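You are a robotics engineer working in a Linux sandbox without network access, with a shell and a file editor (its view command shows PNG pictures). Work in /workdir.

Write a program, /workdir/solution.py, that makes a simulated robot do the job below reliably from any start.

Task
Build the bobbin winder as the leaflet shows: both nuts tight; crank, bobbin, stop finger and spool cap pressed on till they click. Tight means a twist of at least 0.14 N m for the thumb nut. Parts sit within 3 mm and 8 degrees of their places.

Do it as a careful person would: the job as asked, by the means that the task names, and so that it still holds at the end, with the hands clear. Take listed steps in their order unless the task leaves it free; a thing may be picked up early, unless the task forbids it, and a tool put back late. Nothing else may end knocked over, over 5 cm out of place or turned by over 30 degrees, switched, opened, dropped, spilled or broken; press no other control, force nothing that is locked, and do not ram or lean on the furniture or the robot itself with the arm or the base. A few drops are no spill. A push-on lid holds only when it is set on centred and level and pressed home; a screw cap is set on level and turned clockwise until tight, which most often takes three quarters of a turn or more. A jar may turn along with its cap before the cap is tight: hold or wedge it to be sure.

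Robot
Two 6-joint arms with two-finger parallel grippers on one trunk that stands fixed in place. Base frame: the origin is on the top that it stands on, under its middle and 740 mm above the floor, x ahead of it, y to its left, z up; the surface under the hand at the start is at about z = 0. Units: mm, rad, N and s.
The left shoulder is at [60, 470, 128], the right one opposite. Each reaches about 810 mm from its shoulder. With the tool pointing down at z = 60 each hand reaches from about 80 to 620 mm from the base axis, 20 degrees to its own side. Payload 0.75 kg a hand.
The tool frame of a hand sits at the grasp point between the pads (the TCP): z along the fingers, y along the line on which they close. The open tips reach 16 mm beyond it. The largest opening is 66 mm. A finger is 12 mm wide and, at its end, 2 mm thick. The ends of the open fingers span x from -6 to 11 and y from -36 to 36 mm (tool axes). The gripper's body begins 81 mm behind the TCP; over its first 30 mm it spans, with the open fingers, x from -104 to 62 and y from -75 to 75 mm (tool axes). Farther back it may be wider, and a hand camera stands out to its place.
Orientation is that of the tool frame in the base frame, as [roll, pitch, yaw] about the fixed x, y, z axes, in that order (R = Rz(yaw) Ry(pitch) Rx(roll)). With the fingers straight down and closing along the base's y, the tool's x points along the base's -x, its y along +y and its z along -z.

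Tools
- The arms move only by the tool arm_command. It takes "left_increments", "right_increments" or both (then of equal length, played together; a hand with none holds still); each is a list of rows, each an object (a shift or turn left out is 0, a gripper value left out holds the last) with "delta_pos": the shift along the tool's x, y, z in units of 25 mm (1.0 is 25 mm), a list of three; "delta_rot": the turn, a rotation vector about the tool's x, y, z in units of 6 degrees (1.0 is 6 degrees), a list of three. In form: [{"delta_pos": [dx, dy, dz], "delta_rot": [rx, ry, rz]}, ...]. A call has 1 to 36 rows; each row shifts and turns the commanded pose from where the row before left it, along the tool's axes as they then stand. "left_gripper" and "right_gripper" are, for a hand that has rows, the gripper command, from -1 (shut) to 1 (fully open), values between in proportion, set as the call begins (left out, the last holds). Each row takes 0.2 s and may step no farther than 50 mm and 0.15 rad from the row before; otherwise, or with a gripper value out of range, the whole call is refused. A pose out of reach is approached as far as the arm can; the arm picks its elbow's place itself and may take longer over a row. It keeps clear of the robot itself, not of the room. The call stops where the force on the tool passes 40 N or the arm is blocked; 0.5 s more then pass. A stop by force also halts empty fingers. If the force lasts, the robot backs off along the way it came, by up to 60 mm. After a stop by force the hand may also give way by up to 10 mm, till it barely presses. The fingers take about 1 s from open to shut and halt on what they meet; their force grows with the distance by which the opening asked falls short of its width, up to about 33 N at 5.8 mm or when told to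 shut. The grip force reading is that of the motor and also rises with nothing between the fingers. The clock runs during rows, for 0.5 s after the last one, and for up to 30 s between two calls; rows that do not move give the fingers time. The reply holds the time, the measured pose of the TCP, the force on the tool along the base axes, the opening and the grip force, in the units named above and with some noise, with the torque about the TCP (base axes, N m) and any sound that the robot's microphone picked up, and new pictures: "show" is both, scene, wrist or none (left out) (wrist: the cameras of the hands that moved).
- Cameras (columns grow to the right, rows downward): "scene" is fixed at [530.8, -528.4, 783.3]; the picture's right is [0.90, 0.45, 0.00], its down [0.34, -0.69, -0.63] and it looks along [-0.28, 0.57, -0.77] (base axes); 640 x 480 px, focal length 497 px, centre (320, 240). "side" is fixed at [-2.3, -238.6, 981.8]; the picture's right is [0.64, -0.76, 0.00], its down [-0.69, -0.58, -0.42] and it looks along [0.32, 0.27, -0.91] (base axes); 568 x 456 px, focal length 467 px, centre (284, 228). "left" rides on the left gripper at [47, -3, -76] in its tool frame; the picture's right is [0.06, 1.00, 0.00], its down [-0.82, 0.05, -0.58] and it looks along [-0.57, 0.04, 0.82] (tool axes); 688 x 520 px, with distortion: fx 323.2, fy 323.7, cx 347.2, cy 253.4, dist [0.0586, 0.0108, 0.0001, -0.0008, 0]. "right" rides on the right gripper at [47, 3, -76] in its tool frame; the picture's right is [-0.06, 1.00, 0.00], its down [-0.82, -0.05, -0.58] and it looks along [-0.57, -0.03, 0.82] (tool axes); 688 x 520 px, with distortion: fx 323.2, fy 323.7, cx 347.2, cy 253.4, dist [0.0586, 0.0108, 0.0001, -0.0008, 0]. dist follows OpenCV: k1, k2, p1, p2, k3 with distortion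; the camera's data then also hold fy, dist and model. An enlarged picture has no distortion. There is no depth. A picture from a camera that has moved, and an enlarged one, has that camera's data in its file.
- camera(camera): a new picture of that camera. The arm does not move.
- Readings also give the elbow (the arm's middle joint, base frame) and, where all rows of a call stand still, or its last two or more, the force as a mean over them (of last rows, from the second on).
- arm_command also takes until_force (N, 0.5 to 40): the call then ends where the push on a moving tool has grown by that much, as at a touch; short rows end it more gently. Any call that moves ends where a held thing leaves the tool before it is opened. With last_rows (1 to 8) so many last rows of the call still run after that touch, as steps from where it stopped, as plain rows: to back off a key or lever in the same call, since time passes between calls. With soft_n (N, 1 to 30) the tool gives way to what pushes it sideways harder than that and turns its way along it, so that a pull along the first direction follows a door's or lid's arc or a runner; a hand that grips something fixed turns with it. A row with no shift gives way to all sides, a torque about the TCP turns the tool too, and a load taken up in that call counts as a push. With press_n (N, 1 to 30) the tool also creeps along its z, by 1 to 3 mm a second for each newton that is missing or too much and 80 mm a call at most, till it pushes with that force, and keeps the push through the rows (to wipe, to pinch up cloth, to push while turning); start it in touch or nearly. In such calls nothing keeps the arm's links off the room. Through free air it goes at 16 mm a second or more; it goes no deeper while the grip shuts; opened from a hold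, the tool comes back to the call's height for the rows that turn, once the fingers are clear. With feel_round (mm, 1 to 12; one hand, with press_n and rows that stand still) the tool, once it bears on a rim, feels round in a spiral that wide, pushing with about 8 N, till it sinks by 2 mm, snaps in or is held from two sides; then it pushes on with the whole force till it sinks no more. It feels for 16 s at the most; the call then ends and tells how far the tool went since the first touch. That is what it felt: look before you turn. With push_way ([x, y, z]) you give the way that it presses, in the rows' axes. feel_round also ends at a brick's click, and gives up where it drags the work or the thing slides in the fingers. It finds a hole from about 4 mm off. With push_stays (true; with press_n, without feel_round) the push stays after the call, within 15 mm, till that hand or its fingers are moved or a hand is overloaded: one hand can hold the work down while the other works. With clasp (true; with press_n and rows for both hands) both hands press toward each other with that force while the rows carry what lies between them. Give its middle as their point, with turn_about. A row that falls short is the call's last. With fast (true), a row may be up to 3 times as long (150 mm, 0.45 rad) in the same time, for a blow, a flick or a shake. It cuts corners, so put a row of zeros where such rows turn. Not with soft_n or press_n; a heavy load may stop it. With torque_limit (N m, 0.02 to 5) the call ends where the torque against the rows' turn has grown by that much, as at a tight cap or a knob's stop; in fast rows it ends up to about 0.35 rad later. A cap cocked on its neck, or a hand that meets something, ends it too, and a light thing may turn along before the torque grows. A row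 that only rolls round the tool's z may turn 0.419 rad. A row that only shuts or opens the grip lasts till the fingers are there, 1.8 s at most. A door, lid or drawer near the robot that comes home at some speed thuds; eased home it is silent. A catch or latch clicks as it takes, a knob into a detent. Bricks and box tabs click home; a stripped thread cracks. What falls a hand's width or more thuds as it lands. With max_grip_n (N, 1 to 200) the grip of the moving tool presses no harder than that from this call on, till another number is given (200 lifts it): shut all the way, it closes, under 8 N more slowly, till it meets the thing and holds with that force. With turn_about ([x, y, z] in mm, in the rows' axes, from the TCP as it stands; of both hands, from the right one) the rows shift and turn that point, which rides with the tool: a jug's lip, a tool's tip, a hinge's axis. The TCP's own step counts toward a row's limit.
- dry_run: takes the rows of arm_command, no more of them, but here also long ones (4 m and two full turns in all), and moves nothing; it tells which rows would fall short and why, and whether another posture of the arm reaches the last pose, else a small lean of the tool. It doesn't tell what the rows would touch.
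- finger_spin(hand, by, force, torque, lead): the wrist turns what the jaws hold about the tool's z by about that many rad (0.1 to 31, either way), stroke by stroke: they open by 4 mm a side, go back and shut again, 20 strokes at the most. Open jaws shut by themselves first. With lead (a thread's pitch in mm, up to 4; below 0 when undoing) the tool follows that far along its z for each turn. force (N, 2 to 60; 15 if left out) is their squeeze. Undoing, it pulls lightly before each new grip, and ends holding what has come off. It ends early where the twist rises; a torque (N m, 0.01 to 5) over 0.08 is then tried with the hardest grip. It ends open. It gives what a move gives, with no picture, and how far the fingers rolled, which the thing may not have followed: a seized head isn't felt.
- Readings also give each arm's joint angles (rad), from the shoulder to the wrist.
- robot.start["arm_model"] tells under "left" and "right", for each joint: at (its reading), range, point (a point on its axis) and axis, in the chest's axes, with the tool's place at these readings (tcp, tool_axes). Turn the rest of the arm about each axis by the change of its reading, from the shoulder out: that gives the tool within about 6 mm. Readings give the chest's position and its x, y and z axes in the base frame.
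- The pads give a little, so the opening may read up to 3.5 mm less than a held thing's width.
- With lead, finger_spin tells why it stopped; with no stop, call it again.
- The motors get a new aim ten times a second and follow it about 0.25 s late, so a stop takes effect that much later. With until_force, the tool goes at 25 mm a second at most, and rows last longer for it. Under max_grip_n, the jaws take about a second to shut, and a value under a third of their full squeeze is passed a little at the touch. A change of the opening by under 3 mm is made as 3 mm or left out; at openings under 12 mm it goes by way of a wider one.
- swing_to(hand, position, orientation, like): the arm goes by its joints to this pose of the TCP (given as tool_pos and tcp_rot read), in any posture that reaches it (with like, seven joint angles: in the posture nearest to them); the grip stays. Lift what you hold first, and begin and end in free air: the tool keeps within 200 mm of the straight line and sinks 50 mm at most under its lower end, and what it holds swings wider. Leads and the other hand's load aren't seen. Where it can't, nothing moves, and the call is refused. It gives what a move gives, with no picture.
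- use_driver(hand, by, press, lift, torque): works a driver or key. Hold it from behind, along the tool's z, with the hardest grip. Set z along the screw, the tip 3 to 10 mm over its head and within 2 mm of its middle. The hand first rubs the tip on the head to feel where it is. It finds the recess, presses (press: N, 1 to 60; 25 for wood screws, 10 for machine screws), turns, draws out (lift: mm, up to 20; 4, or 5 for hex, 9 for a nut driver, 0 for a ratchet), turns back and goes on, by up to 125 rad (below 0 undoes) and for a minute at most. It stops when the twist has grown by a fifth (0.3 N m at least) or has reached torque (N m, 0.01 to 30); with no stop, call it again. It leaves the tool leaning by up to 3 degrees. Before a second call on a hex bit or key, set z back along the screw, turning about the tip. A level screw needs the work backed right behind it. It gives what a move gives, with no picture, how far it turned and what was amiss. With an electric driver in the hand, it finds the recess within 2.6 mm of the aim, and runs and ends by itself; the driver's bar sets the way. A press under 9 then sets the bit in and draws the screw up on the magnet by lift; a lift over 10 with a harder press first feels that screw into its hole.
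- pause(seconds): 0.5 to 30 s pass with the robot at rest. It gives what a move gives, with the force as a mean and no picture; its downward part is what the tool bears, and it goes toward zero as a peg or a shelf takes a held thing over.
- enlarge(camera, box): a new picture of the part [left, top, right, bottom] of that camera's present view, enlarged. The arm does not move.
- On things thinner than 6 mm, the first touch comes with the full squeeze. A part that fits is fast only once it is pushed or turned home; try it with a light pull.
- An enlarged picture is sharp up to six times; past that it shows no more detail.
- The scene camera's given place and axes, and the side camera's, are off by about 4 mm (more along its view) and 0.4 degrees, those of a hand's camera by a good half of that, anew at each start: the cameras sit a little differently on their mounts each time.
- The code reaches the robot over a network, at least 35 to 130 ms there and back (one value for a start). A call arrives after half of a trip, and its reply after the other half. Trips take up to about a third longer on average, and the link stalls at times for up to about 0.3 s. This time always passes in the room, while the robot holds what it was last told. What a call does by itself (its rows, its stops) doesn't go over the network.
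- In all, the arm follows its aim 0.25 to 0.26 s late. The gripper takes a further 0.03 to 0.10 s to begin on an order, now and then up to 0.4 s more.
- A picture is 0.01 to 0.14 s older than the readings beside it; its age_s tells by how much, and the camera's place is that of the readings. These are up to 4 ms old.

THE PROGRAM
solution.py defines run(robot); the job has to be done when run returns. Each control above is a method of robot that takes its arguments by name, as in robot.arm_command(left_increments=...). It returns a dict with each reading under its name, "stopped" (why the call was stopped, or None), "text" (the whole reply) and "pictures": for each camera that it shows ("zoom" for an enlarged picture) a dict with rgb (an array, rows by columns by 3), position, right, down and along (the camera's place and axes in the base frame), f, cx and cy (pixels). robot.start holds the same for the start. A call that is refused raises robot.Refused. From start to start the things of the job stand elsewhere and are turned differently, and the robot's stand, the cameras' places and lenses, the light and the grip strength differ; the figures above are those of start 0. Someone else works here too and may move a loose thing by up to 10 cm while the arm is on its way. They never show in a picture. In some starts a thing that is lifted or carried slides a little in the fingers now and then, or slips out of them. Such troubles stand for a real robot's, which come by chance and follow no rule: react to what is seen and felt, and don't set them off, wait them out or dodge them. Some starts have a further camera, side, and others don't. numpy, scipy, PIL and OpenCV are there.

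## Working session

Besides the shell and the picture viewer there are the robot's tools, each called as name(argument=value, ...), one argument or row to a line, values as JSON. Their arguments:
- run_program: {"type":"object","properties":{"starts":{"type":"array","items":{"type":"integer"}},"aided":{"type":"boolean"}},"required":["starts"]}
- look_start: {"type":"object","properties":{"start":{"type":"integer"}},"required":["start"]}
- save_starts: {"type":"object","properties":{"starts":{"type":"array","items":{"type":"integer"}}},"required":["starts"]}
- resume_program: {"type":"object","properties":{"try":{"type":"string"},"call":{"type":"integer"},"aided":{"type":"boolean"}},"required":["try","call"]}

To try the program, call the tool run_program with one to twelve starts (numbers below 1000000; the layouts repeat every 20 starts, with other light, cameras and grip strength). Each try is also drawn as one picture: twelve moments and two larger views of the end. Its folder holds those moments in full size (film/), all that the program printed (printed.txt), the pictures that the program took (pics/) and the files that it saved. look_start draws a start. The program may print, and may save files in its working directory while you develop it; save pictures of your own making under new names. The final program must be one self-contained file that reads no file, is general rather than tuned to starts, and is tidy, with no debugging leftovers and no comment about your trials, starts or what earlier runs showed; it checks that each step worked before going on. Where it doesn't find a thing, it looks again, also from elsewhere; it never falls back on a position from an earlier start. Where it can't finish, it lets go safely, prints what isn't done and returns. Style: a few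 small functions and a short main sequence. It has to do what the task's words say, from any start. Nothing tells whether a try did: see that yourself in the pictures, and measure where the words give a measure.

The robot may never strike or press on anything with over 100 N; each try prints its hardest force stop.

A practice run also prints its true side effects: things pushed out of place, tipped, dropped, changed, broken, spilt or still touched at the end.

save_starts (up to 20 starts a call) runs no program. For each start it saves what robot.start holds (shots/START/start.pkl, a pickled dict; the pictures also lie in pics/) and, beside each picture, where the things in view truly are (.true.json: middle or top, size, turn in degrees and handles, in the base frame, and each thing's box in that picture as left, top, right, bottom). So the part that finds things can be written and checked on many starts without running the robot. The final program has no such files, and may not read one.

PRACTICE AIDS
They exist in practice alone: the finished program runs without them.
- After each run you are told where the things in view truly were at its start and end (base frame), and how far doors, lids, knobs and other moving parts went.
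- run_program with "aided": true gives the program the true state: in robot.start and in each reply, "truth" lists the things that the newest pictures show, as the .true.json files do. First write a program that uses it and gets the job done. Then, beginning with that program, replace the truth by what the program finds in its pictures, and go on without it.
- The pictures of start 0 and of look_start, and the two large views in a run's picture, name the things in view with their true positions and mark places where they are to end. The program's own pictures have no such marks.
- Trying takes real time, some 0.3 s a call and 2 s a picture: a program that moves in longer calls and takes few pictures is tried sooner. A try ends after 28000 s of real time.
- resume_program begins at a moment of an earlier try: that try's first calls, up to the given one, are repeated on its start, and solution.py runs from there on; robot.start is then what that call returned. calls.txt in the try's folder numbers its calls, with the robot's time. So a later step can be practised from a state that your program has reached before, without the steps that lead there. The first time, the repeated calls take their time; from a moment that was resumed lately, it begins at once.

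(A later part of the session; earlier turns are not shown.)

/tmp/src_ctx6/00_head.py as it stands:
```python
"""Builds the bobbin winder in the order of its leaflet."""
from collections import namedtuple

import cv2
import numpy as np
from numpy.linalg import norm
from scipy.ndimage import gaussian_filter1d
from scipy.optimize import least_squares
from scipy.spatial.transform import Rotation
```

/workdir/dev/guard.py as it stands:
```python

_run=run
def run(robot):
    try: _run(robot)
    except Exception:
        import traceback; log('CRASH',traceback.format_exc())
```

View /tmp/m.png

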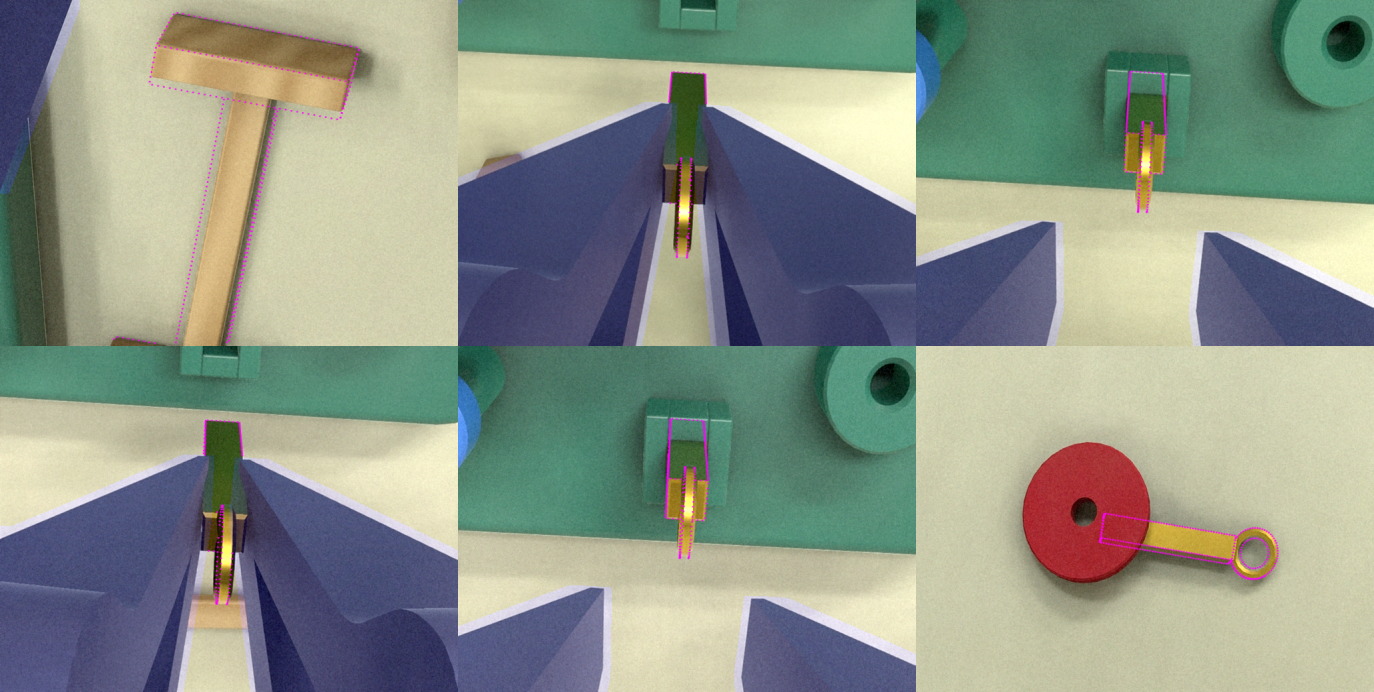

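```bash
cd /workdir; ls; wc -l src/*; cat dev/ed.py; cat dev/build.py
```

```text
dev
pics
runs
shots
solution.py
src
start0
   11 src/00_head.py
   59 src/10_geom.py
  122 src/20_shapes.py
  154 src/30_view.py
  132 src/40_parts.py
  320 src/50_arm.py
   98 src/55_bench.py
  128 src/60_calib.py
  136 src/70_plan.py
  197 src/75_find.py
  453 src/80_work.py
 1810 total
def sub(f,a,b,n=1):
    f='/workdir/src/'+next(x for x in __import__('os').listdir('/workdir/src') if x.startswith(f)) if '/' not in f else f
    s=open(f).read(); assert s.count(a)==n or n==0,(f,a,s.count(a)); open(f,'w').write(s.replace(a,b))
def between(f,a,b,new):
    f='/workdir/src/'+next(x for x in __import__('os').listdir('/workdir/src') if x.startswith(f))
    s=open(f).read(); i=s.index(a); j=s.index(b,i+1) if b else len(s); open(f,'w').write(s[:i]+new+s[j:])
"""python3 dev/build.py [devmain.py ...]: concatenates src (+ hooks + dev mains) into solution.py; lines ending in #dev are dropped from the final build"""
import glob,sys,re
s=''.join(open(f).read() for f in sorted(glob.glob('/workdir/src/*.py')))
if sys.argv[1:]: s+='\n'+open('/workdir/dev/hooks.py').read()+''.join('\n'+open(f).read() for f in sys.argv[1:])+open('/workdir/dev/guard.py').read()
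else: s=re.sub(r'.*#dev\n','',s)
compile(s,'solution.py','exec'); open('/workdir/solution.py','w').write(s); print(len(s.split('\n')),'lines')
```

```bash
cd /workdir; cat src/00_head.py src/10_geom.py src/20_shapes.py src/30_view.py src/40_parts.py
```

```text
"""Builds the bobbin winder in the order of its leaflet."""
from collections import namedtuple
from itertools import islice

import cv2
import numpy as np
from numpy.linalg import norm
from scipy.ndimage import gaussian_filter1d
from scipy.optimize import least_squares
from scipy.spatial.transform import Rotation

# ------------------------------------------------------------------ poses (4 x 4, mm)

UP = np.array([0.0, 0.0, 1.0])


def pose(at=(0, 0, 0), turn=(0, 0, 0)):
    """Pose from a position and a rotation vector or matrix."""
    T = np.eye(4)
    turn = np.asarray(turn, float)
    T[:3, :3] = turn if turn.ndim == 2 else cv2.Rodrigues(turn)[0]
    T[:3, 3] = at
    return T


def upright(x, y, z=0.0, yaw=0.0):
    return pose((x, y, z), (0, 0, yaw))


def lifted(T, height):
    return pose((0, 0, height)) @ T


def inv(T):
    return pose(-T[:3, :3].T @ T[:3, 3], T[:3, :3].T)


def apply(T, points):
    return np.asarray(points, float) @ T[:3, :3].T + T[:3, 3]


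def rotvec(R):
    return Rotation.from_matrix(R[:3, :3]).as_rotvec()


def nudged(T, step, pivot=None):
    """T shifted by step[:3] and turned by step[3:] about a pivot, in the outer frame."""
    pivot = T[:3, 3] if pivot is None else np.asarray(pivot, float)
    return pose(pivot + step[:3], step[3:]) @ pose(-pivot) @ T


def gap(A, B):
    """The step that nudges pose B onto pose A."""
    return np.r_[A[:3, 3] - B[:3, 3], rotvec(A[:3, :3] @ B[:3, :3].T)]


def yaw_of(T):
    return np.arctan2(T[1, 0], T[0, 0])


def tilt_of(T):
    return np.arccos(np.clip(T[2, 2], -1, 1))


def wrap(angle):
    return (angle + np.pi) % (2 * np.pi) - np.pi


def unit(v):
    return v / np.maximum(norm(v, axis=-1, keepdims=True), 1e-9)
# ------------------------------------------------------------------ shapes

# A solid is a profile of (radius, height) swept round an upright axis, or round a rectangle
# of half sides hx, hy, in a frame of its own if it has one. A shape is a list of solids.
Solid = namedtuple("Solid", "profile x y hx hy frame", defaults=(0, 0, 0, 0, None))
CORNERS = [(1, 1), (-1, 1), (-1, -1), (1, -1)]


def block(x, y, hx, hy, foot, top):
    return Solid([(0, foot), (0, top)], x, y, hx, hy)


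def ring(solid, radius, spacing):
    """Points round a solid at a radius of its profile, and their outward normals."""
    points, normals = [], []
    for k, corner in enumerate(CORNERS):
        a, b = (np.multiply(c, (solid.hx, solid.hy)) for c in (corner, CORNERS[(k + 1) % 4]))
        bend, run = int(np.ceil(radius * np.pi / 2 / spacing)), int(norm(b - a) / spacing)
        angles = np.r_[k + (np.arange(bend) + 0.5) / max(bend, 1), np.full(run, k + 1)] * np.pi / 2
        along = np.r_[np.zeros(bend), (np.arange(run) + 0.5) / max(run, 1)]
        normals.append(np.c_[np.cos(angles), np.sin(angles)])
        points.append(a + np.outer(along, b - a) + radius * normals[-1])
    return np.vstack(points) + (solid.x, solid.y), np.vstack(normals)


def inward(solid, points):
    return points if solid.frame is None else apply(inv(solid.frame), points)


def rims(solid, eye, spacing, outline_only):
    """The level edges of a solid that face the eye, as rows of point and tangent."""
    profile = np.array(solid.profile, float)
    faces = unit(np.diff(profile, axis=0)[:, ::-1] * (1, -1))
    faces = np.vstack([(0, -1), faces, (0, 1) if faces[-1, 0] else (-1, 0)])
    for (radius, z), below, above in zip(profile, faces, faces[1:]):
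        xy, out = ring(solid, radius, spacing)
        points = np.c_[xy, np.full(len(xy), z)]
        sight = np.c_[((eye[:2] - xy) * out).sum(1), eye[2] - points[:, 2]]
        a, b = sight @ below > 0, sight @ above > 0
        convex = below[0] * above[1] > below[1] * above[0]
        seen = a ^ b if outline_only or below @ above > 0.77 else a | b if convex else a & b
        yield np.c_[points, -out[:, 1], out[:, 0], np.zeros(len(xy))][seen]


def flanks(solid, eye, spacing):
    """The rising edges of a solid as the eye sees them, as rows of point and tangent."""
    centre = np.array([solid.x, solid.y], float)
    to_eye = eye[:2] - centre
    for (r0, z0), (r1, z1) in zip(solid.profile, solid.profile[1:]):
        if z1 - z0 < 2:
            continue
        lines = []
        if solid.hx == 0:
            grazing = (r0 + (eye[2] - z0) * (r1 - r0) / (z1 - z0)) / max(norm(to_eye), 1e-6)
            if abs(grazing) < 1:
                angles = np.arctan2(to_eye[1], to_eye[0]) + np.arccos(grazing) * np.array([1, -1])
                lines = [(r0 * out, r1 * out) for out in np.c_[np.cos(angles), np.sin(angles)]]
        elif r0 == 0:
            half = np.array([solid.hx, solid.hy])
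            lines = [(half * c, half * c) for c in CORNERS if (to_eye * c > half).any()]
        for foot, top in lines:
            yield segment(np.r_[centre + foot, z0], np.r_[centre + top, z1], spacing)


def segment(a, b, spacing):
    count = max(int(norm(b - a) / spacing), 1)
    points = a + np.outer((np.arange(count) + 0.5) / count, b - a)
    return np.c_[points, np.tile(unit(b - a), (count, 1))]


def covered(shape, eye, points):
    """Which points the shape hides from the eye, all in the shape's frame."""
    hidden = np.zeros(len(points), bool)
    for solid in shape:
        start = inward(solid, points)
        start, sight = start - (solid.x, solid.y, 0), unit(inward(solid, eye) - start) + 1e-9
        for (r0, z0), (r1, z1) in zip(solid.profile, solid.profile[1:]):
            if z1 - z0 < 1:
                continue
            r = min(r0, r1) - 0.15
            spans = [(np.array([[z0 + 0.1], [z1 - 0.1]]) - start[:, 2]) / sight[:, 2]]
            if solid.hx:
                spans += [(np.array([[-h - r], [h + r]]) - start[:, i]) / sight[:, i]
                          for i, h in enumerate((solid.hx, solid.hy))]
            else:
                a, b = (sight[:, :2] ** 2).sum(1), (start[:, :2] * sight[:, :2]).sum(1)
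                root = np.sqrt(np.maximum(b * b - a * ((start[:, :2] ** 2).sum(1) - r * r), 0))
                spans.append(np.array([-b - root, -b + root]) / a)
            spans = np.sort(spans, axis=1)
            hidden |= spans[:, 1].min(0) > np.maximum(spans[:, 0].max(0), 0.2)
    return hidden


def contour(shape, eye, spacing):
    """The visible edges of a shape. A broad slab gives its outline alone and hides nothing."""
    slabs = [solid.hx > 30 and solid.hy > 30 for solid in shape]
    rows = []
    for solid, slab in zip(shape, slabs):
        own = inward(solid, eye)
        edges = [*rims(solid, own, spacing * (1 + slab), slab), *flanks(solid, own, spacing)]
        rows += edges if solid.frame is None else [moved(solid.frame, edge) for edge in edges]
    rows = np.vstack(rows)
    return rows[~covered([solid for solid, slab in zip(shape, slabs) if not slab], eye, rows[:, :3])]


def moved(T, rows):
    return np.c_[apply(T, rows[:, :3]), rows[:, 3:] @ T[:3, :3].T]


def shifted(shape, x, z):
    step = pose((x, 0, z))
    return [solid._replace(frame=step if solid.frame is None else step @ solid.frame) for solid in shape]


def cloud(shape, spacing=8):
    """Points on the rims of a shape."""
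    found = []
    for solid in shape:
        for radius, z in solid.profile:
            points = np.insert(ring(solid, max(radius, 0.1), spacing)[0], 2, z, axis=1)
            found.append(points if solid.frame is None else apply(solid.frame, points))
    return np.vstack(found)
# ------------------------------------------------------------------ pictures


class View:
    """A picture with its camera. Its pose T may be replaced by a better estimate."""

    def __init__(self, picture):
        rgb = picture["rgb"].astype(np.float32)
        self.rgb = rgb * np.float32(150 / max(np.percentile(rgb[::4, ::4], 90), 1))
        axes = np.stack([picture[k] for k in ("right", "down", "along")], 1)
        self.T = pose(picture["position"], Rotation.from_matrix(axes).as_matrix())
        self.f = np.array([picture["f"], picture.get("fy", picture["f"])])
        self.centre = np.array([picture["cx"], picture["cy"]]) - 0.5
        self.dist = np.array(picture.get("dist", np.zeros(5)), float)
        self.size = np.array(rgb.shape[1::-1])
        self.blind, self.grains = np.zeros(rgb.shape[:2], bool), {}

    @property
    def eye(self):
        return self.T[:3, 3]

    def pixels(self, points):
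        local = apply(inv(self.T), points)
        u = np.clip(local[..., :2] / np.maximum(local[..., 2:], 1e-3), -3, 3)
        r2 = (u * u).sum(-1, keepdims=True)
        k1, k2, p1, p2 = self.dist[:4]
        skew = r2 * (p2, p1) + 2 * u * (u @ (p2, p1))[..., None]
        return self.centre + self.f * (u * (1 + k1 * r2 + k2 * r2 * r2) + skew)

    def rays(self, pixels):
        u = (np.asarray(pixels, float).reshape(-1, 1, 2) - self.centre) / self.f
        u = cv2.undistortPoints(u, np.eye(3), self.dist).reshape(-1, 2)
        return np.c_[u, np.ones(len(u))] @ self.T[:3, :3].T

    def on_level(self, pixels, z):
        rays = self.rays(pixels)
        return self.eye + rays * (z - self.eye[2]) / np.minimum(rays[:, 2:], -1e-3)

    def sees(self, points, margin=3):
        pixels = self.pixels(points)
        inside = ((pixels > margin) & (pixels < self.size - 1 - margin)).all(-1)
        col, row = np.moveaxis(np.clip(pixels, 0, self.size - 1).round().astype(int), -1, 0)
        return inside & ~self.blind[row, col]

    def sample(self, image, pixels):
        pixels = np.asarray(pixels, np.float32)
        return cv2.remap(image, pixels[..., 0], pixels[..., 1], cv2.INTER_LINEAR,
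                         borderMode=cv2.BORDER_REPLICATE)

    def edges(self, shape, T, spacing, others=()):
        """The edges of a shape at pose T that this picture shows, past the other shapes."""
        rows = moved(T, contour(shape, apply(inv(T), self.eye), spacing))
        rows = rows[self.sees(rows[:, :3])]
        for other, at in others:
            rows = rows[~covered(other, apply(inv(at), self.eye), apply(inv(at), rows[:, :3]))]
        return rows

    def across(self, rows):
        """The pixels of edge points, and the edge's normal at each."""
        pixels = self.pixels(rows[:, :3])
        along = unit(self.pixels(rows[:, :3] + 0.1 * rows[:, 3:]) - pixels)
        return pixels, along[:, ::-1] * (1, -1)

    def steps(self, pixels, normals, reach, blur):
        """Colour steps along each normal: their distances in pixels and their weights."""
        offsets = np.arange(-reach - 3 * blur, reach + 3 * blur, 0.5 * blur)
        lines = pixels[:, None] + offsets[:, None] * normals[:, None]
        aside = blur * normals[:, None, ::-1] * (1, -1)
        colours = sum(self.sample(self.rgb, lines + k * aside) for k in (-1, 0, 1)) / 3
        slope = 2 * norm(gaussian_filter1d(colours, 1.6, axis=1, order=1), axis=2)
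        a, b, c = slope[:, :-2], slope[:, 1:-1], slope[:, 2:]
        peak = (b > a) & (b >= c) & (b > 2)
        exact = offsets[1:-1] + peak * 0.25 * blur * (a - c) / np.minimum(a - 2 * b + c, -1e-6)
        return exact, peak * b * b / (b * b + 36) * np.sqrt(b / (slope.max(1)[:, None] + 1e-6))

    def grain(self, shrink):
        """The way that edges run in the shrunk picture, as cosine and sine of the doubled angle."""
        if shrink not in self.grains:
            rgb = cv2.resize(self.rgb, None, fx=1 / shrink, fy=1 / shrink, interpolation=cv2.INTER_AREA)
            rgb = cv2.GaussianBlur(rgb, (0, 0), 0.7)
            gx, gy = cv2.Sobel(rgb, -1, 1, 0) / 8, cv2.Sobel(rgb, -1, 0, 1) / 8
            xx, xy, yy = (gx * gx).sum(2), (gx * gy).sum(2), (gy * gy).sum(2)
            self.grains[shrink] = np.dstack([xx - yy, 2 * xy]) / (xx + yy + 16)[..., None]
        return self.grains[shrink]

    def search(self, rows, shifts, step):
        """How well the edges match for each of the shifts, which lie a step apart."""
        pixels, normals = self.across(rows)
        slope = np.stack([self.pixels(rows[:, :3] + e) - pixels for e in np.eye(3)])
        shrink = max(int(step * norm(slope[:2], axis=2).mean() / 1.5), 1)
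        found = self.sample(self.grain(shrink), (pixels + np.tensordot(shifts, slope, 1) + 0.5) / shrink - 0.5)
        ways = np.c_[normals[:, 0] ** 2 - normals[:, 1] ** 2, 2 * normals[:, 0] * normals[:, 1]]
        return (found * ways).sum(2).mean(1)


Fit = namedtuple("Fit", "T share count spread")
EVIDENCE = 60  # the most independent edge points that one picture counts for


def leeway(shift, turn=0.0):
    """The steps that a fit may take, in mm and degrees along and about the axes."""
    return np.diag(np.r_[np.broadcast_to(shift, 3), np.radians(np.broadcast_to(turn, 3))])


def fit_edges(views, edges, T, free, scales=(2, 1, 0.5, 0.25), pivot=None):
    """Moves pose T till edges(view, T) lie on colour steps. The columns of free are the likely
    steps about the pivot, and scales the search widths in mm. Gives the pose, the share and
    count of edge points that found a step, and the covariance of the step."""
    pivot = T[:3, 3] if pivot is None else pivot
    start, total, found = T, np.zeros(free.shape[1]), np.zeros(0)
    weight = np.eye(len(total))
    for scale in scales:
        terms = []
        for view in views:
            rows = edges(view, T)
            if len(rows) < 4:
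                continue
            pixels, normals = view.across(rows)
            pull = np.stack([((view.pixels(rows[:, :3] + 0.01 * e) - pixels) * normals).sum(1)
                             for e in np.eye(3)], 1) / 0.01
            slope = np.c_[pull, np.cross(rows[:, :3] - pivot, pull)] @ free
            width = max(scale * np.median(norm(pull, axis=1)), 0.7)
            offsets, strength = view.steps(pixels, normals, 3 * width, max(1, width / 4))
            terms.append((slope / width, offsets / width, strength, min(1, EVIDENCE / len(rows))))
        if not terms:
            break
        step = np.zeros(len(total))
        for _ in range(8):
            weight, drive, found = np.eye(len(total)), -total, []
            for slope, offsets, strength, worth in terms:
                match = strength * np.exp(-0.5 * (offsets - (slope @ step)[:, None]) ** 2)
                match /= match.sum(1, keepdims=True) + 0.1
                found.append(match.sum(1))
                weight = weight + worth * slope.T @ (slope * found[-1][:, None])
                drive = drive + worth * slope.T @ (match * offsets).sum(1)
            step = np.linalg.solve(weight, drive)
        total, found = total + step, np.concatenate(found)
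        T = nudged(start, free @ total, pivot)
    share = found.mean() if len(found) else 0.0
    return Fit(T, share, found.sum(), free @ np.linalg.solve(weight, free.T))


def best_match(views, edges, guesses, reach, step=0.8, axes=np.eye(3)[:2]):
    """The guess and its shift along two axes with which the edges match best, and that match."""
    span = np.arange(-reach, reach + step / 2, step)
    shifts = np.stack(np.meshgrid(span, span), -1).reshape(-1, 2) @ axes
    best = guesses[0], 0.0
    for T in guesses:
        seen = [(view, edges(view, T)) for view in views]
        scores = sum(len(rows) * view.search(rows[::len(rows) // 250 + 1], shifts, step)
                     for view, rows in seen if len(rows)) / (sum(len(rows) for _, rows in seen) + 8)
        if np.max(scores) > best[1]:
            best = pose(shifts[scores.argmax()]) @ T, scores.max()
    return best

# ------------------------------------------------------------------ the kit, in the base's frame

PLAIN, RED, YELLOW, BLUE, DARK = 1, 2, 4, 8, 16
ROW = -14.0
STUDS, WIND = (-90.0, 52.0), 2.7
TIGHT = 0.18, 0.22  # N m: a nut has to take the first twist twice, or the second once
WHEEL_Y, IDLER_Y, SPINDLE_Y = -45.0, -1.5, 23.9
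POST, SOCKET, BOSS = (22.0, 23.9), (32.0, 62.1), (18.0, 95.1)


def peg(y, collar, collar_top, radius, top):
    return Solid([(collar, 16), (collar, collar_top), (radius, collar_top), (radius, top - 1.5),
                  (radius - 1, top)], ROW, y)


BASE = [Solid([(12.3, 0), (14.3, 2), (14.3, 13.9), (12.2, 16)], 0, 0, 37.6, 110.6),
        *(peg(y, 7, 34.4, 3, 53) for y in STUDS),
        peg(WHEEL_Y, 5.7, 18, 3, 34), peg(IDLER_Y, 5.7, 18, 3, 43), peg(SPINDLE_Y, 4.7, 18, 2, 32),
        Solid([(5, 16), (5, 50), (2.5, 50), (2.5, 57), (1.5, 58)], *POST),
        block(*SOCKET, 7.3, 7.3, 16, 30), block(*SOCKET, 3.45, 3.45, 29.99, 30),
        Solid([(11, 16), (11, 30), (3.25, 30)], *BOSS)]


class Part:
    """A part of the kit. Its frame is at the foot of its hole. It ends at seat, and first meets
    its mate at the height entry. The fingers pinch it at that height, where it is that wide,
    with one of the yaws (any, if it is round). T is where it lies, if that is known; arm is the
    arm that works on it, and held its pose in that hand since it was taken up."""

    def __init__(self, name, shape, paints, seat, entry, pinch, width, yaws=(), force=200, clicks=False):
        self.name, self.shape, self.paints = name, shape, paints
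        self.seat, self.entry, self.pinch, self.width = upright(*seat), entry, pinch, width
        self.yaws, self.force, self.clicks = yaws, force, clicks
        self.points, self.lead = cloud(shape), entry - seat[2]
        self.top = seat[2] + self.points[:, 2].max()
        self.stands_alone = name not in ("thread guide", "spool pin")
        self.T = self.last = self.rest = self.arm = self.hold = self.held = self.plan = None
        self.free, self.fitted, self.moves, self.setbacks = False, False, 0, 0

    def place(self, T):
        self.T = T

    def lose(self, near):
        """It is not where it was. Its rest may have been moved with it, unless that was tried."""
        if self.rest and self.last is not None and norm(near - self.last) < 15:
            self.rest = None
        if self.rest:
            self.rest.place(None)
        self.T, self.last = None, near

    @property
    def face(self):
        """The opening and the height with which the fingertips bear on its top."""
        (_, before), (radius, z) = self.shape[0].profile[-2:]
        return (0, self.top - self.seat[2, 3]) if z > before else (2 * radius + 3, before)

    @property
    def lying(self):
        return int(tilt_of(self.T) > 0.8)


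class Rest:
    """A stand for parts, each at a distance x from its middle and a height z."""

    paints = PLAIN | RED | YELLOW | DARK

    def __init__(self, name, shape, *loads):
        self.name, self.shape, self.loads, self.T = name, shape, loads, None
        for part, _, _ in loads:
            part.rest = self

    def laden(self):
        return self.shape + [solid for part, x, z in self.loads if part.rest
                             for solid in shifted(part.shape, x, z)]

    def place(self, T):
        self.T = T
        for part, x, z in self.loads:
            if part.rest:
                part.T = T if T is None else T @ pose((x, 0, z))


def turned(*profile):
    return [Solid(profile)]


def holes(z, *places):
    return [Solid([(radius, z - 0.01), (radius, z)], x) for x, radius in places]


ALONG, ACROSS = (0, np.pi), (np.pi / 2, -np.pi / 2)
WHEEL = turned((27, 0), (27, 11.4), (26.5, 11.9), (7, 11.9), (7, 39), (6, 40), (4, 40), (4, 47), (3, 48))
WHEEL += holes(11.95, (0, 21), (0, 23))
HUB = turned((14.6, 0.1), (14.6, 1.6), (14.1, 2.1), (11, 2.1), (11, 12.5), (10, 14), (3.28, 14))
TYRE = turned((15.9, 0.2), (15.9, 8.4), (15.3, 9), (12, 9), (11, 8))
SPINDLE = turned((9.05, 0.1), (9.05, 13.8), (4, 13.8), (4, 31.5), (3.5, 32), (2.87, 32), (2.87, 43.8), (1.7, 45))
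PLATE = [block(0, 0, 85, 13.9, 0, 8), *holes(8, (71, 3.8), (26, 7.8), (-17.5, 3.8), (-42.9, 4.8), (-71, 3.8))]
NUT = turned((6.8, 0.7), (6.8, 4.8), (10.95, 4.8), (10.95, 12.4), (10.35, 13), (3.3, 13))
BOBBIN = turned((10.35, 0.2), (10.35, 1.8), (9.25, 2.6), (9.25, 9.2), (10.35, 10), (10.35, 11.5), (9.85, 12),
                (4.1, 12), (2.85, 10.8))
CRANK = [*turned((8.97, 0.5), (8.97, 11.5), (4.26, 11.5)), block(24, 0, 16, 4.6, 0.8, 6.6),
         Solid([(4, 6.6), (7.1, 12.5), (7.1, 25.5), (4.4, 29)], 33.1)]
STOP = [*turned((7, 0.3), (7, 10.5), (6.5, 11), (2.73, 11)), block(15, 0, 8.7, 2.86, 0.4, 8.6)]
GUIDE = [block(0, 0, 3.04, 3.04, 0, 35.5),
         Solid([(4, -0.6), (6.9, -0.6), (6.9, 0.6), (4, 0.6)], frame=pose((0, 0, 41), (0, -np.pi / 2, 0)))]
PIN = turned((3, 0.5), (3, 81), (2, 82))
FELT = turned((17, 0), (17, 4), (3.6, 4))
SPOOL = turned((15, 0), (15, 2), (14, 2), (14, 50), (15, 50), (15, 52), (4.3, 52), (3.4, 51))
CAP = turned((16, 0.4), (16, 2.5), (9.6, 2.5), (9.6, 11.5), (9.1, 12), (3.25, 12))
PIN_REST = [block(0, 0, 75.3, 22, 0, 8), block(0, 0, 7.7, 7.7, 8, 22), Solid([(9, 8), (9, 22)], 52.3),
            Solid([(7, 8), (7, 18), (2.55, 18), (2.55, 26.5)], -52.3)]
PLATE_REST = [block(x, 0, 6, 25, 0, 12) for x in (-55, 55)]


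def kit():
    """The parts in the order of the leaflet."""
    right = -np.pi / 2
    return [Part("drive wheel", WHEEL, RED | PLAIN | YELLOW, (ROW, WHEEL_Y, 18), 34, 27, 14),
            Part("idler hub", HUB, YELLOW, (ROW, IDLER_Y, 18), 43, 12, 22),
            Part("rubber tyre", TYRE, DARK | PLAIN, (ROW, IDLER_Y, 20.6), 32, 7.5, 32, force=4),
            Part("spindle", SPINDLE, PLAIN, (ROW, SPINDLE_Y, 18), 32, 8, 18),
            Part("bridge plate", PLATE, PLAIN, (ROW, -19, 34.4, right), 58, 4, 28, ALONG),
            *(Part("thumb nut", NUT, YELLOW, (ROW, y, 42.4), 53, 10, 22) for y in STUDS),
            Part("bobbin", BOBBIN, PLAIN | DARK, (ROW, SPINDLE_Y, 50), 63, 5.5, 21, clicks=True),
            Part("crank", CRANK, DARK | PLAIN | RED | YELLOW, (ROW, WHEEL_Y, 58, right), 66, 7, 18, ALONG, clicks=True),
            Part("stop finger", STOP, BLUE, (*POST, 50, np.pi), 58, 7, 14, ALONG, clicks=True),
            Part("thread guide", GUIDE, YELLOW | PLAIN, (*SOCKET, 16, right), 30, 27, 6, ACROSS),
            Part("spool pin", PIN, PLAIN, (*BOSS, 16), 30, 55, 6),
            Part("felt pad", FELT, RED, (*BOSS, 30), 98, 2, 34, force=4),
            Part("thread spool", SPOOL, BLUE | PLAIN | DARK, (*BOSS, 34), 98, 41, 30),
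            Part("spool cap", CAP, YELLOW, (*BOSS, 87), 98, 10, 19.2, clicks=True)]
```

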